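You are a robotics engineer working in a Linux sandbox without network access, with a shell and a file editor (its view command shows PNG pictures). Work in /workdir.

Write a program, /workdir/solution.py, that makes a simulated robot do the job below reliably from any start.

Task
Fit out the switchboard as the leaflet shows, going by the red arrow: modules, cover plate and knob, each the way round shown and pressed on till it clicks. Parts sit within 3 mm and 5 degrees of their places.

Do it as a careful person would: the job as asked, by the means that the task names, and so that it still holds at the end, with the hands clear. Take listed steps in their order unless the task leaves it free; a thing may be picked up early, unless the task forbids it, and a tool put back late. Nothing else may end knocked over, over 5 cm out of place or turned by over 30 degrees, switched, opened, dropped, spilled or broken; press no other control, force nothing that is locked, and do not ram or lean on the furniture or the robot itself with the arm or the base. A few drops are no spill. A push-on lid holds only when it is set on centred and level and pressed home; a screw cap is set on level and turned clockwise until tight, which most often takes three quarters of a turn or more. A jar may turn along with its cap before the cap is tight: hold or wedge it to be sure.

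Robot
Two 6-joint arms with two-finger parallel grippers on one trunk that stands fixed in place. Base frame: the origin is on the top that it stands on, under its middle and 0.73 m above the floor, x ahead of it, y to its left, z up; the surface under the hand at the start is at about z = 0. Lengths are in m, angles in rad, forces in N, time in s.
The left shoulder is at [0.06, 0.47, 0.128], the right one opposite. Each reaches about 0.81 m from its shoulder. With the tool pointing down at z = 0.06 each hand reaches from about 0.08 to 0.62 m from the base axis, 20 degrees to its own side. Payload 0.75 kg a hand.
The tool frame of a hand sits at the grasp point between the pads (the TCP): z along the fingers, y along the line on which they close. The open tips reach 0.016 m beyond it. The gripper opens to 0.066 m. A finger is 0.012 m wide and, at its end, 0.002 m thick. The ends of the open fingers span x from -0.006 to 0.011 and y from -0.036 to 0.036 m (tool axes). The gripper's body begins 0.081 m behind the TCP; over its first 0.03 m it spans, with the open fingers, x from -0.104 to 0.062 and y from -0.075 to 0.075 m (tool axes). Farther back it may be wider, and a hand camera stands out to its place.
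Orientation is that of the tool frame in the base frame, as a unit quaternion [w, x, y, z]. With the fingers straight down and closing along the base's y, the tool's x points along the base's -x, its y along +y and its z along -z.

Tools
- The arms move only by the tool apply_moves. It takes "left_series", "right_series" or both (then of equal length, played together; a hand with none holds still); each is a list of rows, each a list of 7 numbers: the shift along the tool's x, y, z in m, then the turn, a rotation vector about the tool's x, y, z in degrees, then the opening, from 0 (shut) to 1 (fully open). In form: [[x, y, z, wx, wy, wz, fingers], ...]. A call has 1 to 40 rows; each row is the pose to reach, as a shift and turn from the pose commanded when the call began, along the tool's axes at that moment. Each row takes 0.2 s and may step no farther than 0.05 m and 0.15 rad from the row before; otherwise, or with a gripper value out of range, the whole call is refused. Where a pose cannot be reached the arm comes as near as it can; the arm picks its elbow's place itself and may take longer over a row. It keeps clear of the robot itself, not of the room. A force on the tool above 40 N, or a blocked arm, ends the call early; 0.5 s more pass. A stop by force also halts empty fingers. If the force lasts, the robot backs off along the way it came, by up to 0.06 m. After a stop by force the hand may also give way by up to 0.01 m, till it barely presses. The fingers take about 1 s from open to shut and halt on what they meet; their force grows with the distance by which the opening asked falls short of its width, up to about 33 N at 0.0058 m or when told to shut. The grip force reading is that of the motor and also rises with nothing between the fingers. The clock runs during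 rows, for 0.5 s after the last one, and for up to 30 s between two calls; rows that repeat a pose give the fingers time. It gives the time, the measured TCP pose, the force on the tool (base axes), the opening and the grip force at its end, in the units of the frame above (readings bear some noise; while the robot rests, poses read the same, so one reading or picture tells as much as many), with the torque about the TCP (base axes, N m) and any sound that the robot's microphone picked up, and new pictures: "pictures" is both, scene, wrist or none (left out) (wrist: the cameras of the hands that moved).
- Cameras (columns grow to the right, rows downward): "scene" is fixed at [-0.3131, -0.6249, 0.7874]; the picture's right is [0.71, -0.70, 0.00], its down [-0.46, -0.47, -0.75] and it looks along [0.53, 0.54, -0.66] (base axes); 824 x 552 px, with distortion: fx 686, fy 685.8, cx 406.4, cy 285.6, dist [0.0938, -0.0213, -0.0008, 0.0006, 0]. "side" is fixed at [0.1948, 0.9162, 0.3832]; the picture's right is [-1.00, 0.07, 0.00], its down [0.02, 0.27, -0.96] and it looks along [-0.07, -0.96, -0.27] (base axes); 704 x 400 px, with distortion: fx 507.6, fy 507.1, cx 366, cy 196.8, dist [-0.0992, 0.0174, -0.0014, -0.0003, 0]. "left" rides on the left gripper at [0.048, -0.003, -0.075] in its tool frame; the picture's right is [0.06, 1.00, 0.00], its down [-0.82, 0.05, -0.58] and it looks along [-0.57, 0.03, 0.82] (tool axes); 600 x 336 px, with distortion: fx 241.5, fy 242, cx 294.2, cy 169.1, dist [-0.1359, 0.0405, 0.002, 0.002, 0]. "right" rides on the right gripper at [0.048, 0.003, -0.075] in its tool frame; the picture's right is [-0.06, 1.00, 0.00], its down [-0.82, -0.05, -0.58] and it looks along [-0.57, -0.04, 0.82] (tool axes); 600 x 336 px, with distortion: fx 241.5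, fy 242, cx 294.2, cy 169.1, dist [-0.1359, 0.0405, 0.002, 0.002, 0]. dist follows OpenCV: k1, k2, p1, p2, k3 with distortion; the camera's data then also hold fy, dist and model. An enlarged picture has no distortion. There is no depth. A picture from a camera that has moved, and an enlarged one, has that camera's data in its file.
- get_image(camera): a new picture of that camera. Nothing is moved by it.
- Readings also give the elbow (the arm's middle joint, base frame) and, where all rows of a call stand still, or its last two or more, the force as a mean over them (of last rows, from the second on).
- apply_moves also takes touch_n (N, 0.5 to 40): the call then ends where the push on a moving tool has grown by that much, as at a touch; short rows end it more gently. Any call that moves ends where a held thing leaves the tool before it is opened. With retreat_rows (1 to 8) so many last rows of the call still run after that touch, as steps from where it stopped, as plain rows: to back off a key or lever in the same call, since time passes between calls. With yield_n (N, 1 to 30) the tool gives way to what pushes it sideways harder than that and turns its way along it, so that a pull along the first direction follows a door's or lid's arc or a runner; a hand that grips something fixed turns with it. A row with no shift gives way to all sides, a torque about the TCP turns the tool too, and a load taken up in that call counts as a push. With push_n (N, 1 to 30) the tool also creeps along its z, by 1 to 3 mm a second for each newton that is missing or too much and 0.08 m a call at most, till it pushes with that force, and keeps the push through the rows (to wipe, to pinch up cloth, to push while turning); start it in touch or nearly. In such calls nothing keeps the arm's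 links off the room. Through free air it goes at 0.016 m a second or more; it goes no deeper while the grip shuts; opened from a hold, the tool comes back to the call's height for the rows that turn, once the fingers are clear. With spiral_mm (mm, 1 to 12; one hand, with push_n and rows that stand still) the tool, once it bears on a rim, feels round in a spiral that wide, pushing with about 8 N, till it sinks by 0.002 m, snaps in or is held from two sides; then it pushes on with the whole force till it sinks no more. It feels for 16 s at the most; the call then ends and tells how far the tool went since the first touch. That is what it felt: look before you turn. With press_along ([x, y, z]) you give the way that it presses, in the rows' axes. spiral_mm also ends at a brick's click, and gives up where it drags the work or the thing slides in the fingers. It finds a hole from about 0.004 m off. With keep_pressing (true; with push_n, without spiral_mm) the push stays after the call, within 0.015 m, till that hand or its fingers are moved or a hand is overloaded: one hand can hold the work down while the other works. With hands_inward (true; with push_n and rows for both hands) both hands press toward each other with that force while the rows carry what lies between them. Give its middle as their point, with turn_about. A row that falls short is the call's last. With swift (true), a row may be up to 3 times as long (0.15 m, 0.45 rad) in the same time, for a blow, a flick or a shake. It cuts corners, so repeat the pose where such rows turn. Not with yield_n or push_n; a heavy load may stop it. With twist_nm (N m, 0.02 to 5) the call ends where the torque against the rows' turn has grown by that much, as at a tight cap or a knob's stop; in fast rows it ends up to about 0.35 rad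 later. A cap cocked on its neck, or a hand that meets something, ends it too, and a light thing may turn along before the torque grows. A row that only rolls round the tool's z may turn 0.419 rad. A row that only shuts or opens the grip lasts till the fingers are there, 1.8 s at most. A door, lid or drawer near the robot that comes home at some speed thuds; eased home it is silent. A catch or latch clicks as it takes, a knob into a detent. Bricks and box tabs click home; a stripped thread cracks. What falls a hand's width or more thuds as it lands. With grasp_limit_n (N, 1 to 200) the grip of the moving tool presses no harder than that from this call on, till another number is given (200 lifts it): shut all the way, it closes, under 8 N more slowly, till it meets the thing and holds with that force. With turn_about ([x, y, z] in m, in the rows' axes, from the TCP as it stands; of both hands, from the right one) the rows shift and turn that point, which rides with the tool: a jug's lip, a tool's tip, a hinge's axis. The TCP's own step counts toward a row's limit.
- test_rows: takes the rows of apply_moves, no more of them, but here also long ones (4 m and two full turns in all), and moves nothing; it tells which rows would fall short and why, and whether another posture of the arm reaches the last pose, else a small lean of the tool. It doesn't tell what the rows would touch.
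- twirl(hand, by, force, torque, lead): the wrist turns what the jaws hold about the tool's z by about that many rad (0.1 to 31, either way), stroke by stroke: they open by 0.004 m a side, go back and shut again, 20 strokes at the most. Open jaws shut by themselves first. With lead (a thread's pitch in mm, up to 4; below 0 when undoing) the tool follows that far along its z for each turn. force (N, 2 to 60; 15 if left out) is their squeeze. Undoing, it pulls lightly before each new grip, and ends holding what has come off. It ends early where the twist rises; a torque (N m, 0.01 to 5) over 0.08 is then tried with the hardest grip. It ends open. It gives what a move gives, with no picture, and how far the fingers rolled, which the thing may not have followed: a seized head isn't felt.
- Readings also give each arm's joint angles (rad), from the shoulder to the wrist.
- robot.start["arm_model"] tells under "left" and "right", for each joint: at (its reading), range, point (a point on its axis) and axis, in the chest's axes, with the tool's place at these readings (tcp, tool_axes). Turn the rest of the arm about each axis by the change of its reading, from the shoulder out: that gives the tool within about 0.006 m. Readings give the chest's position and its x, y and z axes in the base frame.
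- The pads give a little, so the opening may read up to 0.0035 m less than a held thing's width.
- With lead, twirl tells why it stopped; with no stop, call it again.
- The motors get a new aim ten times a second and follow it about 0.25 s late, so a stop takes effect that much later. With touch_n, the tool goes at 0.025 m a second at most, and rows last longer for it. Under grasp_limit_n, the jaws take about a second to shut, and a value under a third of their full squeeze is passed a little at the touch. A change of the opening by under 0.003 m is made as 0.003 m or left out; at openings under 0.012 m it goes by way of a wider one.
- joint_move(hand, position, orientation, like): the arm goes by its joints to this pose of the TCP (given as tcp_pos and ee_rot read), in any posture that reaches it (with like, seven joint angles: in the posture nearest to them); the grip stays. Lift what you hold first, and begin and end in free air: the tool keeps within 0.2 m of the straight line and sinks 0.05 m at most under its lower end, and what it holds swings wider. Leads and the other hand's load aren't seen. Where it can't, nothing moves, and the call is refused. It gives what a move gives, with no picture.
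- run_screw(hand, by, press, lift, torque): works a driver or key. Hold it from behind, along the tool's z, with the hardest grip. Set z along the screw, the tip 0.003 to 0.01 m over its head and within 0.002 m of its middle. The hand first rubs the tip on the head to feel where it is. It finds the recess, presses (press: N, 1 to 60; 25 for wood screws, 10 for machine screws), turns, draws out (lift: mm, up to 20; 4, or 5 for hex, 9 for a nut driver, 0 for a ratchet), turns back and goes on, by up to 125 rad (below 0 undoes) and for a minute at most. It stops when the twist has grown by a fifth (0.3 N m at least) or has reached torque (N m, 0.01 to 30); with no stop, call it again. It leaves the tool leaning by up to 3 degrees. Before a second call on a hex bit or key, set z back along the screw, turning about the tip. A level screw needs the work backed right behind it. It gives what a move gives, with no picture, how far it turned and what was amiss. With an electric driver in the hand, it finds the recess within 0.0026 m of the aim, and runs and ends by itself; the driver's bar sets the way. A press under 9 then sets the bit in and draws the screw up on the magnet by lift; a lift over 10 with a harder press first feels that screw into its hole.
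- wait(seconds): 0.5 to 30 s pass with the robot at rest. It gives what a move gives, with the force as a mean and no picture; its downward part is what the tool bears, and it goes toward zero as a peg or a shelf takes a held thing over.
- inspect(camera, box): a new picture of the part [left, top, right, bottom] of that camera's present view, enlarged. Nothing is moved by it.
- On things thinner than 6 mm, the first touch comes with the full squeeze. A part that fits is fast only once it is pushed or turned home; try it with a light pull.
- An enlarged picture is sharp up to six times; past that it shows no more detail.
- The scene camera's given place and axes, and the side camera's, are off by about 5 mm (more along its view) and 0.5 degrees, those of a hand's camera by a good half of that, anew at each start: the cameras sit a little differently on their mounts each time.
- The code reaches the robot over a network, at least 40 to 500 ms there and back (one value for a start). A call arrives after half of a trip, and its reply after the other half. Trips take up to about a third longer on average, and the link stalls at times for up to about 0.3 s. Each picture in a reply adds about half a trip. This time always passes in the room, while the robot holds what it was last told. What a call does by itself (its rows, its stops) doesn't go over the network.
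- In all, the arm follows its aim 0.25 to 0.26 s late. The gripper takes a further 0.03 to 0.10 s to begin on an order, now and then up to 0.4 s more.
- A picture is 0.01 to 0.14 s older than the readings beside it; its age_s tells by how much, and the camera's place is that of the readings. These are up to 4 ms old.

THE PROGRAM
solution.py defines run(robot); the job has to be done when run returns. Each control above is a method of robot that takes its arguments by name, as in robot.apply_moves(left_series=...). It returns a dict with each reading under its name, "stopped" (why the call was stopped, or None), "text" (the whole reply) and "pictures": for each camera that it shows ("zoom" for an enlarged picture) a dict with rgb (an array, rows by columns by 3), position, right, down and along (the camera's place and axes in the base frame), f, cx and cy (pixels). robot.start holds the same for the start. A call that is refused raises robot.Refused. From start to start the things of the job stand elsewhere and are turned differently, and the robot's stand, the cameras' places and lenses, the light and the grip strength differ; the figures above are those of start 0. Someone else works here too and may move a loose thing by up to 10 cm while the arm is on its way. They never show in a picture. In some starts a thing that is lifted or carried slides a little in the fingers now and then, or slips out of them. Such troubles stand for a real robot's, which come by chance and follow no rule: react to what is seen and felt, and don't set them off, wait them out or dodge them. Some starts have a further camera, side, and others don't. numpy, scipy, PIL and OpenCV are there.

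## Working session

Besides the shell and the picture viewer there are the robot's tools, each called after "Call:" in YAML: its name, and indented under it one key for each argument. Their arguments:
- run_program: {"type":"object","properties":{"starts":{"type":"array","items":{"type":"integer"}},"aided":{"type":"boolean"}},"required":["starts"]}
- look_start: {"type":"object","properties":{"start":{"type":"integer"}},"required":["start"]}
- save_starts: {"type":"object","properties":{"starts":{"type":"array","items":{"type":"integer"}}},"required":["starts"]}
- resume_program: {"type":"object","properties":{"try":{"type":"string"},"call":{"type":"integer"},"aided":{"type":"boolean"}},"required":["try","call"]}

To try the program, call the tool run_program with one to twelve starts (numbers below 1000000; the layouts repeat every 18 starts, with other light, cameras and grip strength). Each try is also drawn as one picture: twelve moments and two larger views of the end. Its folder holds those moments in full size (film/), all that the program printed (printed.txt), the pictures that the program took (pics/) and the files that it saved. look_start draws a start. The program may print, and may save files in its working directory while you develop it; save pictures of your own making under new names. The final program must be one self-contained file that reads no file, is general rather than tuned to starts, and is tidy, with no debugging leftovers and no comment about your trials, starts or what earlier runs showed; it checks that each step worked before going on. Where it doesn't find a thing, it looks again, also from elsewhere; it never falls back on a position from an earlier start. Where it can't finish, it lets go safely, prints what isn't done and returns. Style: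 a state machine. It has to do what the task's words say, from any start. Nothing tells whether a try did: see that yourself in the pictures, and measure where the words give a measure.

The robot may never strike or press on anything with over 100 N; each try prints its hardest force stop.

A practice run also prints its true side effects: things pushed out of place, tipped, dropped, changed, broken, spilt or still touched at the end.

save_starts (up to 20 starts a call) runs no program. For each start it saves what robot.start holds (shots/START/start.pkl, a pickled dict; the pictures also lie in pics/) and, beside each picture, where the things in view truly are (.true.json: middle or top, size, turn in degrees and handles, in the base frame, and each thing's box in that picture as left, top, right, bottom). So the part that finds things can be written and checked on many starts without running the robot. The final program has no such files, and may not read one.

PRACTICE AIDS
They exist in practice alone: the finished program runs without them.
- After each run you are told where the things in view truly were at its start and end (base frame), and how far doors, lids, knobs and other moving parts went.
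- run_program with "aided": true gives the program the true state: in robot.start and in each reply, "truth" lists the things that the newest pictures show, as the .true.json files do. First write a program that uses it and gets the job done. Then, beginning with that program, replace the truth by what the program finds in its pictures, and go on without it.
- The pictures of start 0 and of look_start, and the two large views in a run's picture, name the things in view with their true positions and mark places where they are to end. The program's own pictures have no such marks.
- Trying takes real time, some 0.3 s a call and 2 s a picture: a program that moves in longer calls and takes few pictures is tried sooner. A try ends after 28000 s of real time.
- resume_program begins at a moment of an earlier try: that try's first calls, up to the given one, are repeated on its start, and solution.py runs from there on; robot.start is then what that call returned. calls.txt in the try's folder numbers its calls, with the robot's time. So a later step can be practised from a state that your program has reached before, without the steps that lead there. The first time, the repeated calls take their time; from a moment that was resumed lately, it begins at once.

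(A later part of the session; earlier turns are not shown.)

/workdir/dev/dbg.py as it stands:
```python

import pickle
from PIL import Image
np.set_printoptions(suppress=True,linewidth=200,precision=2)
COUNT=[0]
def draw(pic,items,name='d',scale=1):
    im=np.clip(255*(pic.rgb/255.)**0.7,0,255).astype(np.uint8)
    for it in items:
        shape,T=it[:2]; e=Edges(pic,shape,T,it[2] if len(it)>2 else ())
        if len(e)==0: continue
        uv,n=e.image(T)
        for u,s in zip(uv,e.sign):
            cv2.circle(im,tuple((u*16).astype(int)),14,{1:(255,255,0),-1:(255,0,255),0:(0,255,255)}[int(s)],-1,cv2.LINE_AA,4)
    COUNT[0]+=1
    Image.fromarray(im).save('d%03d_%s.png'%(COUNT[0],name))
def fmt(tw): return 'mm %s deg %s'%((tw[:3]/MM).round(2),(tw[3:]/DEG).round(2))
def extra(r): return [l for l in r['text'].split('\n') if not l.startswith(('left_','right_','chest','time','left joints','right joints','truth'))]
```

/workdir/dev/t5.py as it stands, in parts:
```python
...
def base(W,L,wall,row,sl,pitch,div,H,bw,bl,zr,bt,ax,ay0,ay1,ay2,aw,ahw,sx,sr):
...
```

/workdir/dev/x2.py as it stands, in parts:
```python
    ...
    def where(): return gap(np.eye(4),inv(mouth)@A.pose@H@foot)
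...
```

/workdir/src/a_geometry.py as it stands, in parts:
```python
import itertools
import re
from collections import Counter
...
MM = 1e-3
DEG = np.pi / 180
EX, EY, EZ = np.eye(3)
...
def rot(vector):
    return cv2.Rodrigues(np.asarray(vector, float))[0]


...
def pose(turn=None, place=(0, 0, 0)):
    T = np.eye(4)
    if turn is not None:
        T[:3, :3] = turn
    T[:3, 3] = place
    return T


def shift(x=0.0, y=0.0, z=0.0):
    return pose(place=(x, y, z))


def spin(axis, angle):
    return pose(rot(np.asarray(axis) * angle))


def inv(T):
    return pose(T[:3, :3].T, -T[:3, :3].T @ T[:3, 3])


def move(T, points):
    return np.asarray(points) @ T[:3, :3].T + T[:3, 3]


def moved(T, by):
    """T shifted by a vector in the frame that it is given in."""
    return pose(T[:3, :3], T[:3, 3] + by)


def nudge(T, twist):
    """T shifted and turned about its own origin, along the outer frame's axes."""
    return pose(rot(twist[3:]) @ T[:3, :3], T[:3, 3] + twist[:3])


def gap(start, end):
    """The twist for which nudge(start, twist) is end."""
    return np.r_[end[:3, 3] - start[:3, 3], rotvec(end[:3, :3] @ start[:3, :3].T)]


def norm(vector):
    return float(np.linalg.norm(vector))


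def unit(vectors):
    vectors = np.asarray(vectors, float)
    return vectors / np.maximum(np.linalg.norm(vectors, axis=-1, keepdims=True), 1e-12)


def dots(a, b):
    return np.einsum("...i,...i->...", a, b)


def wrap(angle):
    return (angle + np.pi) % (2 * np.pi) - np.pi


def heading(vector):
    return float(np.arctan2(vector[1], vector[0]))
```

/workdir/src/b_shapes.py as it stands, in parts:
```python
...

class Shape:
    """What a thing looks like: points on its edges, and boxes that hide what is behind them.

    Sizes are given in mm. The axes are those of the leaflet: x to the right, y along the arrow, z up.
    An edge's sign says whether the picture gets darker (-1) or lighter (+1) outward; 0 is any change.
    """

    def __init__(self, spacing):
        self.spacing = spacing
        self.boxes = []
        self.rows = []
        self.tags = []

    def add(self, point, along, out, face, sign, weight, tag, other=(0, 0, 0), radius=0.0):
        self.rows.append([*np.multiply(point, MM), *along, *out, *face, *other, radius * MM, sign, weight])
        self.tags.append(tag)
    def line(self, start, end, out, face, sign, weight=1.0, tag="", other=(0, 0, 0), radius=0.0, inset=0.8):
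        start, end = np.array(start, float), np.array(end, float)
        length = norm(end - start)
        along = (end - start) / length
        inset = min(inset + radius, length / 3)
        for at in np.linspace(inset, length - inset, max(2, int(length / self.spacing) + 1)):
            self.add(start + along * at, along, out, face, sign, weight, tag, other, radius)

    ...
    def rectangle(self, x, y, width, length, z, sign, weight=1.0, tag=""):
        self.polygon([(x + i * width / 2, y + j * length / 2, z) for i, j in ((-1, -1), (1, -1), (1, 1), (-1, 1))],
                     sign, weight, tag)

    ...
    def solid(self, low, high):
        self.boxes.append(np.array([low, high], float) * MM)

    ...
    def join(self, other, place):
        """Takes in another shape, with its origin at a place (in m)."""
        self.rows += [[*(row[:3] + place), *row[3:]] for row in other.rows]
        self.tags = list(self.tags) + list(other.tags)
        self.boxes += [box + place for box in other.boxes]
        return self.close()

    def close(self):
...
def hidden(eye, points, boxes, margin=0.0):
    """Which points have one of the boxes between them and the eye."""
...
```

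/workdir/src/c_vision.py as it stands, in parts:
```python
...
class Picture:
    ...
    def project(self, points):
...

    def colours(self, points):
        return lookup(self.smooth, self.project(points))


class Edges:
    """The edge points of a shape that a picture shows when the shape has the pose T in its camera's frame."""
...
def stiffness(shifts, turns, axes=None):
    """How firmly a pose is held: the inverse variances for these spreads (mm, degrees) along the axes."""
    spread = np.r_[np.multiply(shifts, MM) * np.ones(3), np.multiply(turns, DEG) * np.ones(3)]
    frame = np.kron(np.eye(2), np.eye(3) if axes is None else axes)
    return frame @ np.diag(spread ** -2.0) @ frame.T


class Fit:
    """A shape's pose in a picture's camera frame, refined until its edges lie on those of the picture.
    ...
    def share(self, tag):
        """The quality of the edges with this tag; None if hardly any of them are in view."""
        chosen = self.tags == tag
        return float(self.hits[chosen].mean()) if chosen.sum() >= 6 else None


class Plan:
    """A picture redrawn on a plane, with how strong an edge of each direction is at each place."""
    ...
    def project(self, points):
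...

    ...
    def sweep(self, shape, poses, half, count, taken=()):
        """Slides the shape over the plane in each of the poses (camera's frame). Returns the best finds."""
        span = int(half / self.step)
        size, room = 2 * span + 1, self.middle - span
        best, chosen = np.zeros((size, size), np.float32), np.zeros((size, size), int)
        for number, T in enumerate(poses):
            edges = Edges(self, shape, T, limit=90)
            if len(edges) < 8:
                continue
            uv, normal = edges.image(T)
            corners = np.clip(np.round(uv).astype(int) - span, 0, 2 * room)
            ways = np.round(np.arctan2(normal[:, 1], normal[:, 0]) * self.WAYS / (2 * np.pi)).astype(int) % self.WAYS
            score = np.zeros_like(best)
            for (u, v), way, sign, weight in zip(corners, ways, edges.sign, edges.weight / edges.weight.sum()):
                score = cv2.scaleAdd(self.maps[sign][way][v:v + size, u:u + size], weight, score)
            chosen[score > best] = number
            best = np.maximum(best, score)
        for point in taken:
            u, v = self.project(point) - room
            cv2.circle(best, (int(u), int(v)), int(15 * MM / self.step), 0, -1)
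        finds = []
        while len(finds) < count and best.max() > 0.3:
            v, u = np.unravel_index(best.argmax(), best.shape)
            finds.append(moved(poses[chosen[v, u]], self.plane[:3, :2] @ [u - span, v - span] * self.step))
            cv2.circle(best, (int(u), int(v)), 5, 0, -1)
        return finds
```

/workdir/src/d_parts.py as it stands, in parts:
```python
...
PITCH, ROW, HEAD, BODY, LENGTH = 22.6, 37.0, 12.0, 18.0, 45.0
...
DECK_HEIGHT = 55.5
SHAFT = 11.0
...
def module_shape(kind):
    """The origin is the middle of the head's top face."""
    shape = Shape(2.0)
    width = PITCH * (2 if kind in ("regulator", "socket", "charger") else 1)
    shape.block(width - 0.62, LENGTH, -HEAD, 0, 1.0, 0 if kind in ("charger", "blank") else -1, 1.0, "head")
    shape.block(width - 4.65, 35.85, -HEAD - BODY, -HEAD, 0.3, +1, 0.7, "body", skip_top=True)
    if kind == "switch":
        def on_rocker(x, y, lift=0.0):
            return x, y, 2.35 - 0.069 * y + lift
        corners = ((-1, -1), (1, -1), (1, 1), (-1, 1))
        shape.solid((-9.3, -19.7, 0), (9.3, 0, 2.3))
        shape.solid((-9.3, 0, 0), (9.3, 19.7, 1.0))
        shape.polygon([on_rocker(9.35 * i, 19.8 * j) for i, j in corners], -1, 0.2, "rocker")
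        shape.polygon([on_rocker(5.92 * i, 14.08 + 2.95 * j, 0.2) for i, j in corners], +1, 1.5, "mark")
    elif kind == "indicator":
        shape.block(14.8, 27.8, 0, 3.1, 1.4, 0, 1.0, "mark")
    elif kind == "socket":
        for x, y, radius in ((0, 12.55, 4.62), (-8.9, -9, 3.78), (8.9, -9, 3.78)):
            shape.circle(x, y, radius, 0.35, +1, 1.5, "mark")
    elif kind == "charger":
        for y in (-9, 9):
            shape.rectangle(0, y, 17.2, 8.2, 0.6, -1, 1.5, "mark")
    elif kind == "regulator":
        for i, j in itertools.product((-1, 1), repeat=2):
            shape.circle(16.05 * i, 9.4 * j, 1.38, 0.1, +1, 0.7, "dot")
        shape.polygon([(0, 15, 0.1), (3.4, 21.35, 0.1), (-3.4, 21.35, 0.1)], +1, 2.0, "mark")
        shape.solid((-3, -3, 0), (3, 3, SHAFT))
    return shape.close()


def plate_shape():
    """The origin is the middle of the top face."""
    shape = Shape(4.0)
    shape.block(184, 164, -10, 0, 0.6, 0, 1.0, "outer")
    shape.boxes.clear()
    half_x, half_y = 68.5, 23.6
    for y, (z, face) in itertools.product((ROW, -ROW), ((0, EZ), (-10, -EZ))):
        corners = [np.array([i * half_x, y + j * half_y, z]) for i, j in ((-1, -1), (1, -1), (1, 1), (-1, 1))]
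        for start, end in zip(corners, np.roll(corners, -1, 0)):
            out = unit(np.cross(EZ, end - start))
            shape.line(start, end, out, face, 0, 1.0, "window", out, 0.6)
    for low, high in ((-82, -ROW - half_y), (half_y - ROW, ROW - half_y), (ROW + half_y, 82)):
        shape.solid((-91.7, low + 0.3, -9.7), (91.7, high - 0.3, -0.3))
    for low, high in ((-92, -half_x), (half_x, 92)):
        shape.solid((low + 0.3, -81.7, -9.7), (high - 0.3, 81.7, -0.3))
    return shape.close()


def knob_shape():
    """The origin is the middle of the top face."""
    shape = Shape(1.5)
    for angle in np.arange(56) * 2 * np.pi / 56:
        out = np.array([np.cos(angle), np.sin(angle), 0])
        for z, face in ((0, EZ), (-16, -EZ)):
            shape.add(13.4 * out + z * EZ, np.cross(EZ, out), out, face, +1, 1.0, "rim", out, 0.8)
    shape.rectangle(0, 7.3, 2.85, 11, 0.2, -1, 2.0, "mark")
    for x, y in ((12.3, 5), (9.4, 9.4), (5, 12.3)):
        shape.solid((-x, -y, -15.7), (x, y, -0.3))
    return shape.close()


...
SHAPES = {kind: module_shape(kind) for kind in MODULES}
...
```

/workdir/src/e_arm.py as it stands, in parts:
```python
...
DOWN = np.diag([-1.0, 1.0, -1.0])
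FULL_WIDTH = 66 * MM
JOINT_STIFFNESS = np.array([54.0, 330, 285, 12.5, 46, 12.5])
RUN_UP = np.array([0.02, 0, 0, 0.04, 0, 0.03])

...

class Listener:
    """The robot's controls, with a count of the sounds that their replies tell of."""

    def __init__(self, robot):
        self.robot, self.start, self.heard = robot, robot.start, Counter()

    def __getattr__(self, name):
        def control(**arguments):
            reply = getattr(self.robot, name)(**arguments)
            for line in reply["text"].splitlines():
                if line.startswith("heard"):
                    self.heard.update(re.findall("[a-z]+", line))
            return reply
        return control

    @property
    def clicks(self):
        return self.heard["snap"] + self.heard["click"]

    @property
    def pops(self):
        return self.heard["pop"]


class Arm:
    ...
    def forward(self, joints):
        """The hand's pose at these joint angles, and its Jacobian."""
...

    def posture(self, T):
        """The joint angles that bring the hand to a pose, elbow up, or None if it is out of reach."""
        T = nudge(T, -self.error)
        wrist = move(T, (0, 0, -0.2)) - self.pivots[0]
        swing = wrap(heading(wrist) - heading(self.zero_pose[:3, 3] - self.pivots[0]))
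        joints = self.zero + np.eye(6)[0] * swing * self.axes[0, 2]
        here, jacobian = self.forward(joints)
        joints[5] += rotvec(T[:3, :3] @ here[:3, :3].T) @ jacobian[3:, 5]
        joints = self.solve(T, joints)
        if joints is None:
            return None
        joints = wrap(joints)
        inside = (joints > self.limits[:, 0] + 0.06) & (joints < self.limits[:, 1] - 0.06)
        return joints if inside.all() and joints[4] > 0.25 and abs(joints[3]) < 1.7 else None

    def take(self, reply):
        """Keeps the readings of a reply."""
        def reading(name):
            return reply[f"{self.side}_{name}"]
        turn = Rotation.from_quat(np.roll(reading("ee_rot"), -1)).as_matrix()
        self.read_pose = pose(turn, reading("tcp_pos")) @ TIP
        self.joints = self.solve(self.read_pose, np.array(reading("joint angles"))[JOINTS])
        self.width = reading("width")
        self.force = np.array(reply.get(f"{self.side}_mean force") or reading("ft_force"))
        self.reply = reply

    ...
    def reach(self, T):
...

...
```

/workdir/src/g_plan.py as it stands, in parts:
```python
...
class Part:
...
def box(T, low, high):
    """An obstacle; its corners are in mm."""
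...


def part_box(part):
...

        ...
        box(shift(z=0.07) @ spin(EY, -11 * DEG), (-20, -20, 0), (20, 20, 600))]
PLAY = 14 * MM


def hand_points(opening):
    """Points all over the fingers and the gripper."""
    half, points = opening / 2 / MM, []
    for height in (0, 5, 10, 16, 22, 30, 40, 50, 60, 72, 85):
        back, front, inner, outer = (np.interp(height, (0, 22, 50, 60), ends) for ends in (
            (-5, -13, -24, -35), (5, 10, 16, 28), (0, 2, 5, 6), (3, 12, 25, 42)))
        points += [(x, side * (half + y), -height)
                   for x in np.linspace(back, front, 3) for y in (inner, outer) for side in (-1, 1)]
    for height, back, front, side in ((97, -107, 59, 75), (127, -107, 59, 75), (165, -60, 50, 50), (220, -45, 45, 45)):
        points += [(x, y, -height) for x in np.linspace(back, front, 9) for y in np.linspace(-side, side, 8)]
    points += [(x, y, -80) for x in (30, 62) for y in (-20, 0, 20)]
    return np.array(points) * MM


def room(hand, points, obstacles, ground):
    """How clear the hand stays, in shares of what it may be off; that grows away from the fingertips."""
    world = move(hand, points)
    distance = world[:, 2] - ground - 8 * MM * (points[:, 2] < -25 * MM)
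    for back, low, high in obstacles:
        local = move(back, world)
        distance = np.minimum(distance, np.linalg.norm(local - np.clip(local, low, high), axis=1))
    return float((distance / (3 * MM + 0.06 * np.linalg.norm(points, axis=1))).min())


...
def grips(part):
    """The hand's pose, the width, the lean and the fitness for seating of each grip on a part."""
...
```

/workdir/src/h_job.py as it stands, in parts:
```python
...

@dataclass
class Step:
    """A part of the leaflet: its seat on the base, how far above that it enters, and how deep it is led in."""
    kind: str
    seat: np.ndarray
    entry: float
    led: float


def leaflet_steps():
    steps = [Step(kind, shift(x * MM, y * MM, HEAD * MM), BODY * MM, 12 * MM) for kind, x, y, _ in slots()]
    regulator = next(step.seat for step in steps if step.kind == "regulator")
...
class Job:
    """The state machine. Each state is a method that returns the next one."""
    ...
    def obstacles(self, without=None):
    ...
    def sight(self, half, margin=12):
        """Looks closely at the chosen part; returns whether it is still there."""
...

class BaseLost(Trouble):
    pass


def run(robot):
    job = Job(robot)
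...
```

View /workdir/pics/v.png

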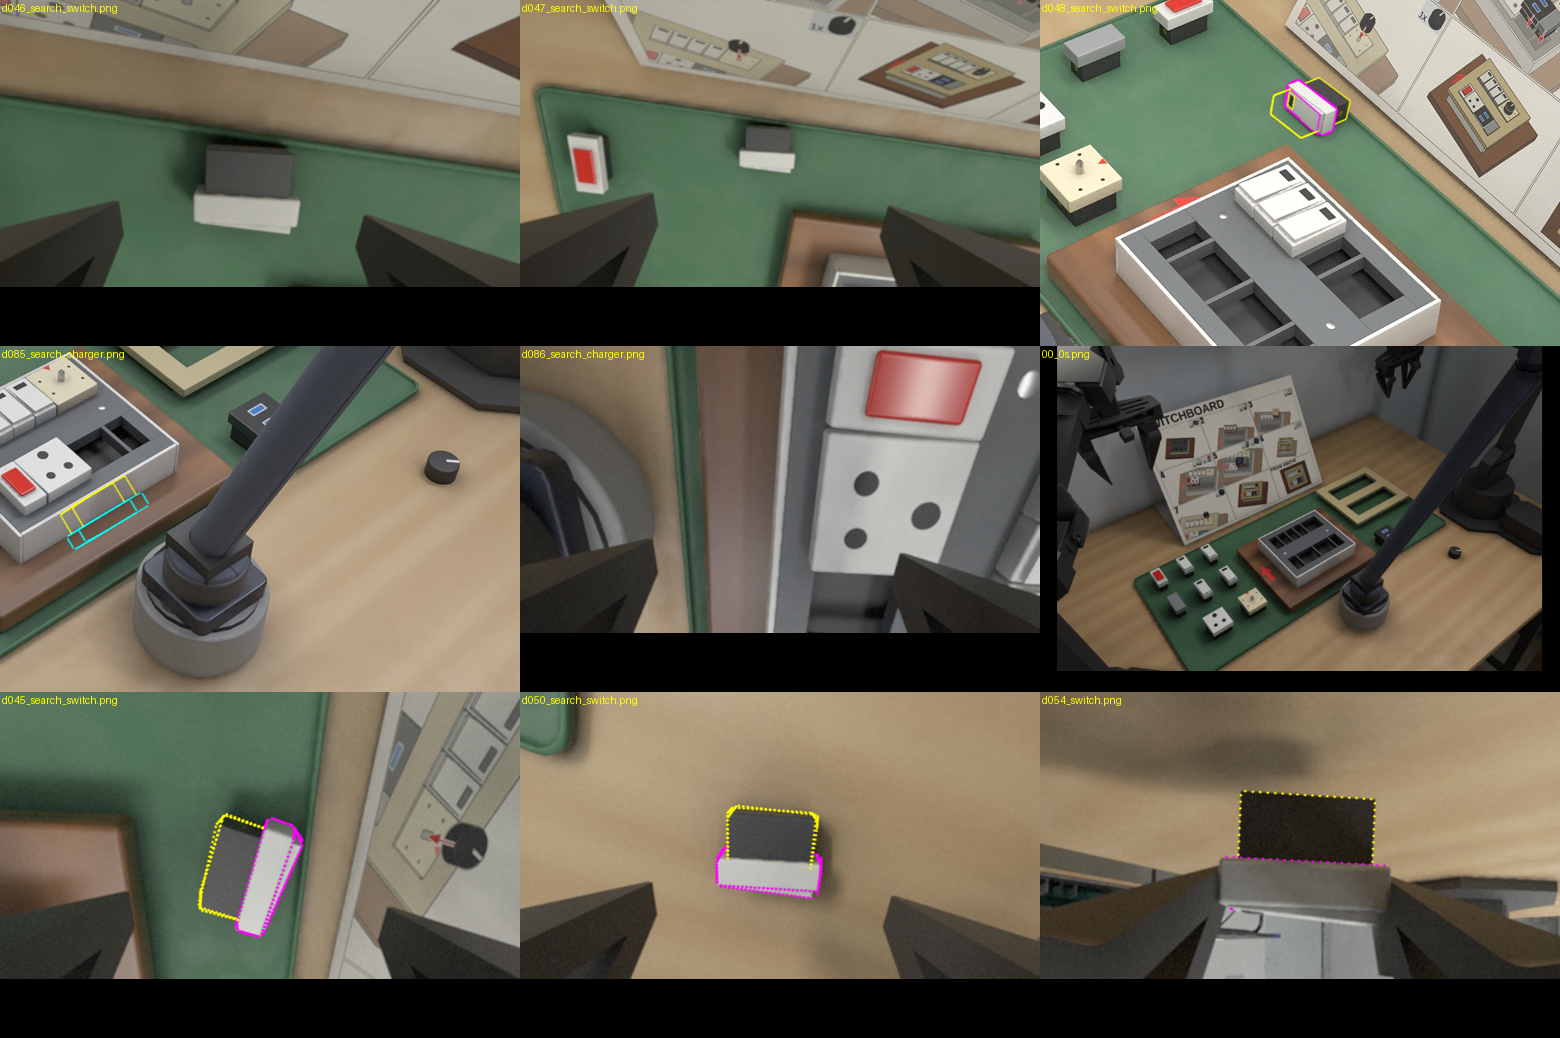

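```bash
cd /workdir; cat > dev/load.py <<'E'
import sys,types,pickle,glob,numpy as np
def load(which='a-h',extra=('dbg.py',)):
    text=''.join(open(f).read() for f in sorted(glob.glob('/workdir/src/[%s]_*.py'%which))+['/workdir/dev/'+e for e in extra])
    m=types.ModuleType('<run_path>'); sys.modules['<run_path>']=m
    exec(compile(text,'all','exec'),m.__dict__); return m
def job(m,path):
    d=pickle.load(open(path,'rb')); j=m.Job.__new__(m.Job); vars(j).update(d); return j
E
cat > dev/t16.py <<'E'
from load import *
m=load(); globals().update(m.__dict__)
np.set_printoptions(precision=4)
for s in (0,4):
    f=sorted(glob.glob('/workdir/runs/016_start%d/job*.pkl'%s))[-1]; j=job(m,f); a=j.arm
    if s==0:
        print(a.pivots,a.axes,a.zero,a.limits,a.zero_pose,sep='\n')
        for arm in j.arms:
            q=arm.posture(pose(rot(EZ*-np.sign(arm.pivots[0,1])*np.pi/2)@DOWN,(0.2,0,0.09))); J=arm.forward(q)[1]; print(q,J[:3,0]*0.02,J[:3,3]*0.04)
    p=j.part; print(p.pose, j.floor); W=inv(j.fixtures[-1][0]); print('wall',W[:3,3],j.fixtures[-1][1:])
    for hand,width,lean,seating in grips(p):
        r=[room(hand,hand_points(width+PLAY),[o],-1) for o in j.obstacles(p)]; g=room(hand,hand_points(width+PLAY),[],p.ground)
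        if lean in(0,20) : print(round(width/MM),lean,hand[:3,2].round(2),hand[:3,0].round(1),'room %.2f by %d ground %.2f'%(min(r),np.argmin(r),g),a.posture(hand) is not None)
E
cd dev; python3 t16.py; grep -h 'plan' ../runs/016_start{0,4}/trace.txt | cut -c1-40 | tail -8;  grep -c 'blocked by' ../runs/016_start{0,4}/trace.txt
```

```text
[[0.06   0.4699 0.08  ]
 [0.06   0.4699 0.128 ]
 [0.0809 0.4668 0.4332]
 [0.278  0.4372 0.4492]
 [0.3766 0.4224 0.4572]
 [0.3751 0.4229 0.3525]]
[[ 0.      0.     -1.    ]
 [ 0.1483  0.9889  0.    ]
 [ 0.1483  0.9889  0.    ]
 [-0.9857  0.1479 -0.0803]
 [ 0.1481  0.989   0.0026]
 [ 0.0146 -0.0049  0.9999]]
[ 0.1489 -0.1269  1.6174 -0.0026  1.6663  0.1477]
[[-3.0543  3.0543]
 [-1.8151  1.2217]
 [ 0.0349  3.1067]
 [-3.0543  3.0543]
 [-1.8326  2.1991]
 [-3.0543  3.0543]]
[[-0.9999  0.0002 -0.0138  0.3705]
 [ 0.0002  1.      0.0049  0.4235]
 [ 0.0138  0.0049 -0.9999  0.241 ]
 [ 0.      0.      0.      1.    ]]
[ 1.2844  0.5099  1.2435 -0.0043  1.3916 -0.3336] [-0.0094 -0.0028 -0.    ] [-0.0082 -0.0024 -0.0001]
[ 1.2727  0.5133  1.2414  0.0181  1.3914 -0.2625] [-0.0094  0.0028  0.    ] [-0.0081  0.0025  0.0001]
[[-0.3939 -0.0185  0.919   0.3809]
 [-0.0081  0.9998  0.0167  0.1923]
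 [-0.9191 -0.0009 -0.394   0.0101]
 [ 0.      0.      0.      1.    ]] 0.00452888487324473
wall [0.3895 0.0022 0.0001] (array([-0.213, -0.005, -0.2  ]), array([0.213, 0.305, 0.   ]))
45 0 [ 0. -0. -1.] [-1. -0.  0.] room 0.00 by 3 ground 2.20 True
45 20 [-0.34 -0.01 -0.94] [-0.9 -0.   0.3] room 0.00 by 3 ground 1.88 True
45 20 [ 0.34  0.01 -0.94] [-0.9 -0.  -0.3] room 1.54 by 3 ground 1.88 True
45 0 [ 0. -0. -1.] [1. 0. 0.] room 0.12 by 3 ground 2.20 True
45 20 [ 0.34  0.01 -0.94] [0.9 0.  0.3] room 2.28 by 11 ground 1.88 True
45 20 [-0.34 -0.01 -0.94] [ 0.9  0.  -0.3] room 0.00 by 3 ground 1.88 True
34 0 [-0.39 -0.01 -0.92] [-0.  1.  0.] room 0.00 by 3 ground 0.72 True
34 20 [-0.38  0.34 -0.86] [0.1 0.9 0.3] room 0.00 by 3 ground 0.40 True
34 20 [-0.36 -0.35 -0.86] [-0.2  0.9 -0.3] room 0.00 by 3 ground 0.40 True
34 0 [-0.39 -0.01 -0.92] [ 0. -1. -0.] room 0.00 by 3 ground 0.72 True
34 20 [-0.36 -0.35 -0.86] [ 0.2 -0.9  0.3] room 0.00 by 3 ground 0.40 True
34 20 [-0.38  0.34 -0.86] [-0.1 -0.9 -0.3] room 0.00 by 3 ground 0.40 True
[[-0.093  -0.1226 -0.9881  0.333 ]
 [-0.0056  0.9924 -0.1226  0.1636]
 [ 0.9957 -0.0058 -0.093   0.0147]
 [ 0.      0.      0.      1.    ]] 0.006065181126389645
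wall [0.3861 0.0031 0.0013] (array([-0.213, -0.005, -0.2  ]), array([0.213, 0.305, 0.   ]))
45 0 [ 0.   -0.01 -1.  ] [-1.  -0.1  0. ] room 0.00 by 3 ground 2.00 True
45 20 [-0.34 -0.05 -0.94] [-0.9 -0.1  0.3] room 0.00 by 3 ground 1.67 True
45 20 [ 0.34  0.04 -0.94] [-0.9 -0.1 -0.3] room 2.29 by 11 ground 1.67 True
45 0 [ 0.   -0.01 -1.  ] [1.  0.1 0. ] room 2.73 by 13 ground 2.00 True
45 20 [ 0.34  0.04 -0.94] [0.9 0.1 0.3] room 0.33 by 13 ground 1.67 True
45 20 [-0.34 -0.05 -0.94] [ 0.9  0.1 -0.3] room 0.00 by 3 ground 1.67 True
34 0 [ 0.09  0.01 -1.  ] [ 0.1 -1.   0. ] room 1.82 by 3 ground 1.79 True
34 20 [ 0.13 -0.33 -0.94] [ 0.1 -0.9  0.3] room 1.86 by 3 ground 1.44 True
34 20 [ 0.04  0.35 -0.94] [ 0.1 -0.9 -0.3] room 0.77 by 3 ground 1.44 True
34 0 [ 0.09  0.01 -1.  ] [-0.1  1.   0. ] room 1.73 by 3 ground 1.79 True
34 20 [ 0.04  0.35 -0.94] [-0.1  0.9  0.3] room 0.00 by 3 ground 1.44 True
34 20 [ 0.13 -0.33 -0.94] [-0.1  0.9 -0.3] room 1.67 by 3 ground 1.44 True
   plan 0.2s ('seat', 'w', np.float64(45
   plan 1.0s ('seat', 'w', np.float64(45
   plan 1638.8s None
   plan 1123.2s None
   plan 806.5s None
   plan 766.1s None
   plan 903.7s None
   plan 950.3s None
../runs/016_start0/trace.txt:0
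../runs/016_start4/trace.txt:0
```

```bash
cd /workdir; cp -r src dev/src_v1; cat > dev/ed.py <<'E'
def sub(f,a,b,n=1):
    f=f if '/' in f else __import__('glob').glob('/workdir/src/%s_*.py'%f)[0]
    s=open(f).read(); assert s.count(a)>=1,(f,a); assert n==0 or s.count(a)==1,('many',f,a); open(f,'w').write(s.replace(a,b))
def between(f,a,b,new):
    f=f if '/' in f else __import__('glob').glob('/workdir/src/%s_*.py'%f)[0]
    s=open(f).read(); i=s.index(a); j=s.index(b,i) if b else len(s); open(f,'w').write(s[:i]+new+s[j:])
E
cd dev; python3 - <<'E'
from ed import *
sub('a','''def heading(vector):
    return float(np.arctan2(vector[1], vector[0]))
''','''def heading(vector):
    return float(np.arctan2(vector[1], vector[0]))


def angle_about(axis, start, end):
    """The turn about an axis that brings one vector round to another."""
    return float(np.arctan2(np.linalg.det([axis, start, end]), start @ end - (axis @ start) * (axis @ end)))


def tilt(T):
    return float(np.arccos(np.clip(T[2, 2], -1, 1)))


def level(T):
    return pose(rot(EZ * heading(T[:3, 0])), T[:3, 3])


def plumbed(hand, angle):
    """A hand's pose turned toward pointing straight down, by that angle at the most."""
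    axis = np.cross(EZ, hand[:3, 2])
    return nudge(hand, np.r_[0, 0, 0, unit(axis) * min(angle, np.pi - tilt(hand))])
''')
sub('b','''        self.tags = []

''','''        self.tags = []
        self.slides = (0,)

''')
sub('b','''0 is any change.
''','''0 is any change.
    slides are the shifts along x after which it can look much the same.
''')
sub('c','''    def colours(self, points):''','''    def explain(self, shape, T):
        """Marks the edges of a known thing as blind, so that they are not taken for another's."""
        T = inv(self.pose) @ T
        edges = Edges(self, shape, T)
        ends = [self.project(move(T, edges.local + k * shape.spacing * MM * edges.along)) for k in (-0.6, 0.6)]
        width = 2 + int(2 * MM * self.focal[0] / max(T[2, 3], 0.1))
        cv2.polylines(self.blind, np.stack(ends, axis=1).round().astype(np.int32), False, 1.0, width)

    def colours(self, points):''')
sub('c','''Returns the best finds."""''','''Returns scores and poses."""''')
sub('c','''            finds.append(moved(poses[chosen[v, u]], self.plane[:3, :2] @ [u - span, v - span] * self.step))''',
'''            offset = self.plane[:3, :2] @ [u - span, v - span] * self.step
            finds.append((float(best[v, u]), moved(poses[chosen[v, u]], offset)))''')
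sub('d','''-HEAD, 0.3, +1, 0.7, "body", skip_top=True)
''','''-HEAD, 0.3, 0, 0.7, "body", skip_top=True)
    neck = [np.array([i * (width - 4.65) / 2, j * 17.9, -HEAD]) for i, j in CORNERS]
    for start, end in zip(neck, np.roll(neck, -1, 0)):
        shape.line(start, end, EZ, unit(np.cross(end - start, EZ)), +1, 0.2 if kind == "charger" else 1.0, "neck")
''')
sub('d','''        corners = ((-1, -1), (1, -1), (1, 1), (-1, 1))
''','')
sub('d','for i, j in corners]','for i, j in CORNERS]',0)
sub('d','for i, j in ((-1, -1), (1, -1), (1, 1), (-1, 1))]','for i, j in CORNERS]')
sub('b','''for i, j in ((-1, -1), (1, -1), (1, 1), (-1, 1))],
                     sign''','''for i, j in CORNERS], sign''')
sub('b','''class Shape:''','''CORNERS = ((-1, -1), (1, -1), (1, 1), (-1, 1))


class Shape:''')
between('d','def plate_shape','def knob_shape','''def plate_shape():
    """The origin is the middle of the top face. From close by, only its far end tells how far along it lies."""
    shape = Shape(3.0)
    shape.slides = (0, 4, -4, 8, -8, 12, -12, 16, -16)
    half_x, half_y = 68.5, 23.6
    frames = ((0, 92, 82, 1), (ROW, half_x, half_y, -1), (-ROW, half_x, half_y, -1))
    for (y, width, length, outward), (z, face) in itertools.product(frames, ((0, EZ), (-10, -EZ))):
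        corners = [np.array([i * width, y + j * length, z]) for i, j in CORNERS]
        for start, end in zip(corners, np.roll(corners, -1, 0)):
            out = outward * unit(np.cross(end - start, EZ))
            shape.line(start, end, out, face, 0, 1 + abs(out[0]), "edge", out, 0.6)
            if outward < 0 and z == 0 and out[0]:
                shape.line(start, end, EZ, out, 0, 0.7, "crease")
    for low, high in ((-82, -ROW - half_y), (half_y - ROW, ROW - half_y), (ROW + half_y, 82)):
        shape.solid((-91.7, low + 0.3, -9.7), (91.7, high - 0.3, -0.3))
    for low, high in ((-92, -half_x), (half_x, 92)):
        shape.solid((low + 0.3, -81.7, -9.7), (high - 0.3, 81.7, -0.3))
    return shape.close()


''')
sub('e','RUN_UP = np.array([0.02, 0, 0, 0.04, 0, 0.03])','RUN_UP = np.array([0.02, 0, 0, -0.044, 0, 0.03])')
sub('e','''        return self.heard["snap"] + self.heard["click"]''','''        return self.heard["snap"]''')
between('e','    def posture(self, T):','    def take(self','''    def posture(self, T):
        """The joint angles that bring the hand to a pose, elbow up, or None if it is out of reach."""
        axes, (shoulder, elbow, wrist) = self.axes, self.pivots[[1, 2, 4]]
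        motion = nudge(T, -self.error) @ inv(self.zero_pose)
        target, upper, fore = move(motion, wrist) - shoulder, elbow - shoulder, wrist - elbow
        cosine = (target @ target - upper @ upper - fore @ fore) / (2 * norm(upper) * norm(fore))
        if abs(cosine) > 0.98:
            return None
        swing = angle_about(axes[0], wrist - shoulder, target)
        bend = np.arccos(cosine) - angle_about(axes[2], upper, fore)
        pitch = angle_about(axes[1], upper + rot(axes[2] * bend) @ fore, rot(axes[0] * -swing) @ target)
        rest = (rot(axes[0] * swing) @ rot(axes[1] * (pitch + bend))).T @ motion[:3, :3]
        nod = np.arccos(np.clip(axes[3] @ rest @ axes[5], -1, 1)) - angle_about(axes[4], axes[3], axes[5])
        twist = angle_about(axes[3], rot(axes[4] * nod) @ axes[5], rest @ axes[5])
        roll = angle_about(axes[5], axes[4], (rot(axes[3] * twist) @ rot(axes[4] * nod)).T @ rest @ axes[4])
        joints = wrap(self.zero + (swing, pitch, bend, twist, nod, roll))
        inside = (joints > self.limits[:, 0] + 0.06) & (joints < self.limits[:, 1] - 0.06)
        return joints if inside.all() and joints[4] > 0.25 and abs(joints[3]) < 1.7 else None

''')
sub('e','''class Listener:''','''class BaseLost(Trouble):
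    """The base is not where it was."""


class Listener:''')
E
cat > ../src/f_search.py <<'E'


# ------------------------------------------------------------------ search

SETTLE = (3, 2, 1.5, 1, 0.7, 0.5)
LEAFLET_SLOPE = 61 * DEG
LOOKALIKES = dict(switch=2, regulator=4, socket=4, charger=4, knob=18, base=2)


def attitudes(kind, how):
    """The ways that a part may rest: "upright", "fallen" on something flat, or "anyhow"."""
    if how == "upright":
        tilts = [(0, 0)]
    elif kind == "plate":
        tilts = [(0, 0)] + [(angle, way) for angle in (10, 20, 30)[:1 if how == "fallen" else 3]
                            for way in range(0, 180, 45)]
    elif kind == "knob":
        tilts = [(angle, 90) for angle in range(0, 181, 90 if how == "fallen" else 15)]
    elif how == "fallen":
        tilts = [(0, 0), (83, 90), (100, 90), (115, 90), (76, 0), (90, 0), (180, 0)]
    else:
        tilts = [(angle, way) for angle in (0, 20, 40, 60, 82, 100, 120, 140, 160, 180)
                 for way in np.linspace(0, 180, max(1, 2 * round(4 * np.sin(angle * DEG))), endpoint=False)]
    return [spin(rot(EZ * way * DEG) @ EX, angle * DEG) for angle, way in tilts]


def resting(shape, T, place):
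    """The pose of a shape that is turned like T and rests on a place."""
    return moved(T, place - move(T, shape.middle) * [1, 1, 0] - EZ * move(T, shape.point)[:, 2].min())


def upright(T):
    return tilt(T) < 25 * DEG


def plausible(picture, kind, fit):
    """Whether a fit shows that kind of part, and that way round."""
    if fit.seen < 0.55 or fit.quality < 0.55:
        return False
    if kind in ("plate", "base"):
        return fit.quality > 0.62
    if not upright(picture.pose @ fit.pose):
        return fit.quality > 0.62 and shades_agree(picture, kind, fit.pose)
    if kind != "blank":
        return (fit.share("mark") or 0) > 0.55
    top = move(fit.pose, np.mgrid[-7:8:2, -18:19:2, 0:1].reshape(3, -1).T * MM)
    colours = picture.colours(top)
    levels, tint = colours.mean(axis=1) + 10, colours.mean(axis=0) + 10
    return levels.min() > 0.68 * levels.max() and tint.min() > 0.7 * tint.max()


def shades_agree(picture, kind, T):
    """Whether a fallen part has a black body and, unless it is black all over, a lighter head."""
    shape, eye, levels = SHAPES[kind], inv(T)[:3, 3], []
    for low, high in shape.boxes[:2]:
        shares = np.mgrid[-1:2, -1:2, -1:2].reshape(3, -1).T
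        shares = np.concatenate([np.where(axis, np.sign(eye - low), 0.6 * shares) for axis in np.eye(3)])
        points = (low + high) / 2 + shares * (high - low) / 2
        points = move(T, points[~hidden(eye, points, [] if kind == "knob" else shape.boxes)])
        if len(points) >= 5:
            levels.append(np.median(picture.colours(points), axis=0) + 10)
    if any(shade.min() < 0.55 * shade.max() for shade in levels):
        return False
    return kind in ("charger", "knob") or len(levels) < 2 or levels[0].mean() > 1.4 * levels[1].mean()


def search(picture, kind, place, half, rests, count=3, taken=(), others=()):
    """Quality and pose of such parts that rest within half of a place and not at the taken points, best first."""
    shape, camera = SHAPES[kind], inv(picture.pose)
    step = 1.5 * MM if shape.reach < 0.05 else 3 * MM
    yaws = np.linspace(0, 2 * np.pi, 4 * max(8, int(0.5 * min(shape.reach, 0.11) / step)), endpoint=False)
    top = resting(shape, np.eye(4), place)[2, 3]
    plan = Plan(picture, shift(place[0], place[1], top), half + 1.6 * shape.reach, step)
    others = [(other, camera @ T) for other, T in others]
    taken = [move(camera, point) for point in taken]
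    finds = [find for rest in rests for find in plan.sweep(
        shape, [camera @ resting(shape, spin(EZ, yaw) @ rest, place) for yaw in yaws], half, count, taken)]
    finds.sort(key=lambda find: -find[0])
    turns = np.linspace(0, 2 * np.pi, LOOKALIKES.get(kind, 1), endpoint=False)
    fits = []
    for _, T in finds[:count + len(rests) // 2]:
        loose = len(rests) > 1 or kind == "plate"
        hold = stiffness(8, 15) if loose else stiffness((8, 8, 4), 2, camera[:3, :3])
        fit = Fit(picture, shape, T, hold, (step / MM * 3,) * 2 * loose + SETTLE, others, 200)
        if fit.quality > 0.4:
            fits.append(max((Fit(picture, shape, fit.pose @ spin(EZ, turn), hold, SETTLE[2:], others, 200)
                             for turn in turns), key=lambda fit: fit.quality))
    fits.sort(key=lambda fit: -fit.quality)
    return [(fit.quality, picture.pose @ fit.pose) for fit in fits if plausible(picture, kind, fit)]


def find_again(picture, shape, T, half, others=()):
    """The best fit of a shape that lies within half of its pose T, across the line of sight."""
    camera = inv(picture.pose)
    T, others = camera @ T, [(other, camera @ place) for other, place in others]
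    hold = stiffness(6, 3)
    best = max((Fit(picture, shape, T @ shift(slide * MM), hold, SETTLE, others) for slide in shape.slides),
               key=lambda fit: fit.quality)
    if best.quality > 0.8 or not half:
        return best
    middle = move(T, shape.middle)
    facing = pose(rot(np.cross(EZ, unit(middle))), middle)
    step = 1.2 * MM if shape.reach < 0.05 else 2.5 * MM
    plan = Plan(picture, picture.pose @ facing, half + 1.6 * shape.reach, step)
    poses = [T @ spin(EZ, k * 2 * step / shape.reach) for k in range(-3, 4)]
    fits = [Fit(picture, shape, found, hold, SETTLE, others) for _, found in plan.sweep(shape, poses, half, 3)]
    return max([best] + fits, key=lambda fit: fit.quality)


def find_leaflet(picture, base):
    """The leaflet's pose; it stands behind the board and leans back. None if it is not seen."""
    shape, camera = SHAPES["leaflet"], inv(picture.pose)
    feet = [base @ shift(0, y, -DECK_HEIGHT * MM) @ spin(EX, LEAFLET_SLOPE) for y in np.arange(0.12, 0.3, 0.02)]
    plan = Plan(picture, feet[len(feet) // 2], 0.55, 4 * MM)
    hold = stiffness((20, 20, 3), (1, 1, 3), camera[:3, :3])
    fits = [Fit(picture, shape, T, hold, (10, 7, 5, 4, 3))
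            for foot in feet for _, T in plan.sweep(shape, [camera @ foot], 0.08, 1)]
    fits = [fit for fit in fits if fit.quality > 0.6]
    return picture.pose @ max(fits, key=lambda fit: fit.quality).pose if fits else None
E
python3 - <<'E'
from ed import *
between('g','@dataclass\nclass Move','def box','''@dataclass
class Move:
    """How to take a part (held is its pose in the hand) and where to bring it: to its seat or to the bench."""
    held: np.ndarray
    width: float
    opening: float
    goal: np.ndarray
    seats: bool


''')
sub('g','PLAY = 14 * MM\n','')
sub('g','def hand_points','@functools.lru_cache(64)\ndef hand_points')
sub('a','import itertools\n','import functools\nimport itertools\n')
between('g','def room(',None,'''def room(hand, opening, obstacles, ground):
    """How clear the hand stays, in shares of what it may be off; that grows away from the fingertips."""
    points = hand_points(round(opening, 3))
    world = move(hand, points)
    distance = world[:, 2] - ground - 8 * MM * (points[:, 2] < -25 * MM)
    for back, low, high in obstacles:
        local = move(back, world)
        outside = local - np.minimum(np.maximum(local, low), high)
        distance = np.minimum(distance, np.sqrt(dots(outside, outside)))
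    return float((distance / (3 * MM + 0.06 * np.sqrt(dots(points, points)))).min())


def pinches(kind):
    """The axis, middle and width (mm) of each way to pinch a part, and whether it can be seated so."""
    if kind == "plate":
        return [(EY, (0, 0, -5), 26.8, True), (EY, (0, 0, -3), 26.8, False)]
    if kind == "knob":
        return [(rot(EZ * angle * DEG) @ EY, (0, 0, -8.5), 26.8, True) for angle in range(0, 180, 30)] + [
            (EZ, (0, 0, -8), 16, False)]
    width, _, height = (SHAPES[kind].high - SHAPES[kind].low) / MM
    return [(EY, (0, 0, -HEAD / 2), LENGTH, True), (EX, (0, 0, -HEAD / 2), width, False),
            (EY, (0, 0, -HEAD - BODY / 2), 35.9, False), (EX, (0, 0, -HEAD - BODY / 2), width - 4, False),
            (EZ, (12 * (kind == "regulator"), 0, -15), height - SHAFT * (kind == "regulator"), False)]


def grips(part):
    """The hand's pose, the width, the fitness for seating and a cost of each grip on a part."""
    depths = (0,) if part.kind in ("plate", "knob") else (4.5, 0) if upright(part.pose) else (1.5, -3)
    for (axis, middle, width, seats), side in itertools.product(pinches(part.kind), (1, -1)):
        closing = side * part.pose[:3, :3] @ axis
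        if abs(closing[2]) > 0.72:
            continue
        down = unit(closing * closing[2] - EZ)
        frame = pose(np.column_stack([np.cross(closing, down), closing, down]),
                     move(part.pose, np.multiply(middle, MM)))
        for depth, lean in itertools.product(depths, (0, 10, -10, 20, -20, 30, -30, 37, -37, 44, -44, 50, -50)):
            hand = frame @ spin(EY, lean * DEG) @ shift(z=depth * MM)
            straight = hand[:3, 2] @ part.pose[:3, 2] < -np.cos(23 * DEG)
            yield (hand, width * MM, seats and straight and depth == depths[0],
                   abs(lean) / 25 + 3 * abs(closing[2]) + (depth != depths[0]) * 2 + (not seats))


class Planner:
    """Finds the best way to seat a part or, failing that, to lay it on the bench so that it can be seated later.

    The bench is the free table in front of the arm.
    """

    def __init__(self, arm, seats, obstacles, table):
        self.arm, self.seats, self.obstacles, self.table = arm, seats, obstacles, table
        self.onward = {}

    def options(self, part, least):
        """The grips that the arm can make with room to spare, best first, as moves without a goal."""
        options = []
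        for hand, width, seating, cost in grips(part):
            joints = self.arm.posture(hand)
            for play in (14, 8) if joints is not None and room(hand, width, [], self.table) > least else ():
                opening = min(width + play * MM, FULL_WIDTH)
                clear = room(hand, opening, self.obstacles, self.table)
                if clear > least:
                    options.append((cost + abs(joints[5]) / 4 - 5 * min(clear, 1.5) + 3 * (play < 14),
                                    Move(inv(hand) @ part.pose, width, opening, None, seating)))
                    if clear > 1:
                        break
        return [option for _, option in sorted(options, key=lambda option: option[0])]

    def bench(self, part, grip, rest):
        """The poses on the bench at which a part can be let go so that it comes to that rest."""
        outward = np.sign(self.arm.pivots[0, 1])
        for slack in (0, 25 if part.kind == "knob" else 10):
            turned = plumbed(rest @ inv(grip.held), slack * DEG) @ grip.held
            if room(resting(part.shape, turned, np.zeros(3)) @ inv(grip.held), grip.opening, [], 0) < 0.9:
                continue
            for (x, y), yaw in itertools.product(((0.3, -0.03), (0.24, 0), (0.36, 0.04)), range(0, 360, 30)):
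                place = np.r_[self.arm.pivots[0, :2] + (x, outward * y), self.table]
                goal = resting(part.shape, spin(EZ, yaw * DEG) @ turned, place)
                hand = goal @ inv(grip.held)
                joints = self.arm.posture(hand)
                if joints is None or abs(joints[5]) > 2.4 or room(hand, grip.opening, self.obstacles, self.table) < 0.9:
                    continue
                if self.leads_on(Part(part.kind, resting(part.shape, spin(EZ, yaw * DEG) @ rest, place))):
                    yield goal

    def leads_on(self, part):
        """Whether a part on the bench can be seated or stood upright from there."""
        key = part.pose.round(3).tobytes()
        if key not in self.onward:
            self.onward[key] = upright(part.pose) or any(
                True for grip in self.options(part, 0.9) for _ in self.bench(part, grip, np.eye(4)))
        return self.onward[key]

    def rests(self, part, grip):
        """The rests short of upright that a grip can bring a part to."""
        if part.kind == "plate":
            return []
        axis = grip.held[1, :3] if part.kind == "knob" and abs(grip.held[1, 2]) < 0.5 else EY
        return [spin(axis, side * (90 if part.kind == "knob" else 83) * DEG) for side in (1, -1)]

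    def set_aside(self, part, grips, allowed):
        for rest_of in (lambda grip: [np.eye(4)], lambda grip: self.rests(part, grip)):
            for grip in grips:
                goal = next((goal for rest in rest_of(grip) for goal in self.bench(part, grip, rest)), None)
                if goal is not None and allowed(grip):
                    return Move(grip.held, grip.width, grip.opening, goal, False)
        return None

    def plan(self, part, allowed):
        grips = self.options(part, 0.3)
        for most_roll, grip, seat in itertools.product((2.0, 2.85), grips, self.seats):
            joints = self.arm.posture(seat @ inv(grip.held)) if grip.seats else None
            if joints is not None and abs(joints[5]) < most_roll and allowed(grip):
                return Move(grip.held, grip.width, grip.opening, seat, True)
        return self.set_aside(part, grips, allowed)
''')
E
cat > t16.py <<'E'
from load import *
import time
m=load('a-g'); exec("class Step: pass\nclass Job: pass",m.__dict__); globals().update(m.__dict__)
for s in (0,4,1):
    f=sorted(glob.glob('/workdir/runs/016_start%d/job*.pkl'%s))[-1]; j=job(m,f); a=j.arm
    rng=np.random.default_rng(0); worst=0;n=0; t=time.time()
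    for i in range(300):
        q=a.zero+rng.normal(size=6)*0.6; T=nudge(a.forward(q)[0],a.error); r=a.posture(T)
        if r is not None: worst=max(worst,norm(gap(nudge(a.forward(r)[0],a.error),T)[:3])); n+=1
    print('ik',n,worst/MM,(time.time()-t)/300)
    p=j.part; obs=j.fixtures+[part_box(x) for x in j.loose if x is not p]+[box(j.base,l/MM,h/MM) for l,h in SHAPES['base'].boxes]
    t=time.time(); P=Planner(a,[j.base@j.steps[0].seat],obs,j.floor-0.004); r=P.plan(p,lambda g:True)
    print(s,'%.1fs'%(time.time()-t),r and (r.seats,r.width,r.opening,r.goal[:3,3],tilt(r.goal)/DEG,(p.pose@inv(r.held))[:3,2],(r.goal@inv(r.held))[:3,2]))
for kind,rest in (('switch',spin(EY,83*DEG)),('switch',spin(EX,76*DEG)),('switch',spin(EX,np.pi)),('socket',spin(EX,np.pi)),('socket',spin(EY,83*DEG)),('regulator',spin(EX,150*DEG)),('knob',spin(EX,np.pi)),('knob',spin(EX,np.pi/2))):
    out=[]; t=time.time()
    for yaw in range(0,360,60):
        p=Part(kind,resting(SHAPES[kind],spin(EZ,yaw*DEG)@rest,np.array([0.36,0.44,0.002]))); r=Planner(a,[j.base@j.steps[0].seat],obs,0.002).plan(p,lambda g:True)
        out.append(r and round(tilt(r.goal)/DEG))
    print(kind,round(tilt(rest)/DEG),out,'%.1fs'%((time.time()-t)/6))
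E
python3 t16.py
```

```text
ik 194 0.06943736143747826 0.0008845829963684082
0 0.3s (False, 0.045, 0.059, array([0.37, 0.45, 0.01]), 93.00000000000001, array([ 0.17,  0.  , -0.98]), array([ 0.44,  0.25, -0.86]))
ik 193 0.1644910010159537 0.0008164032300313314
4 0.3s (False, 0.045, 0.059, array([0.35, 0.43, 0.01]), 83.00000000000001, array([ 0.  , -0.01, -1.  ]), array([-0.11, -0.19, -0.98]))
ik 194 0.1059820404565815 0.0007782292366027832
1 0.2s (True, 0.045, 0.059, array([ 0.23, -0.  ,  0.07]), 0.0, array([ 0.01,  0.01, -1.  ]), array([ 0., -0., -1.]))
switch 83 [10, 10, 10, 83, 10, 10] 0.2s
switch 76 [10, 10, 10, 10, 10, 10] 0.2s
switch 180 [93, 93, 93, 93, 93, 93] 0.5s
socket 180 [93, 93, 93, 93, 93, 93] 0.4s
socket 83 [10, 10, 10, 10, 10, 10] 0.1s
regulator 150 [93, None, None, 93, 93, 93] 0.4s
knob 180 [115, 115, 115, 115, 115, 115] 0.3s
knob 90 [25, 25, 25, 25, 25, 25] 0.1s
```

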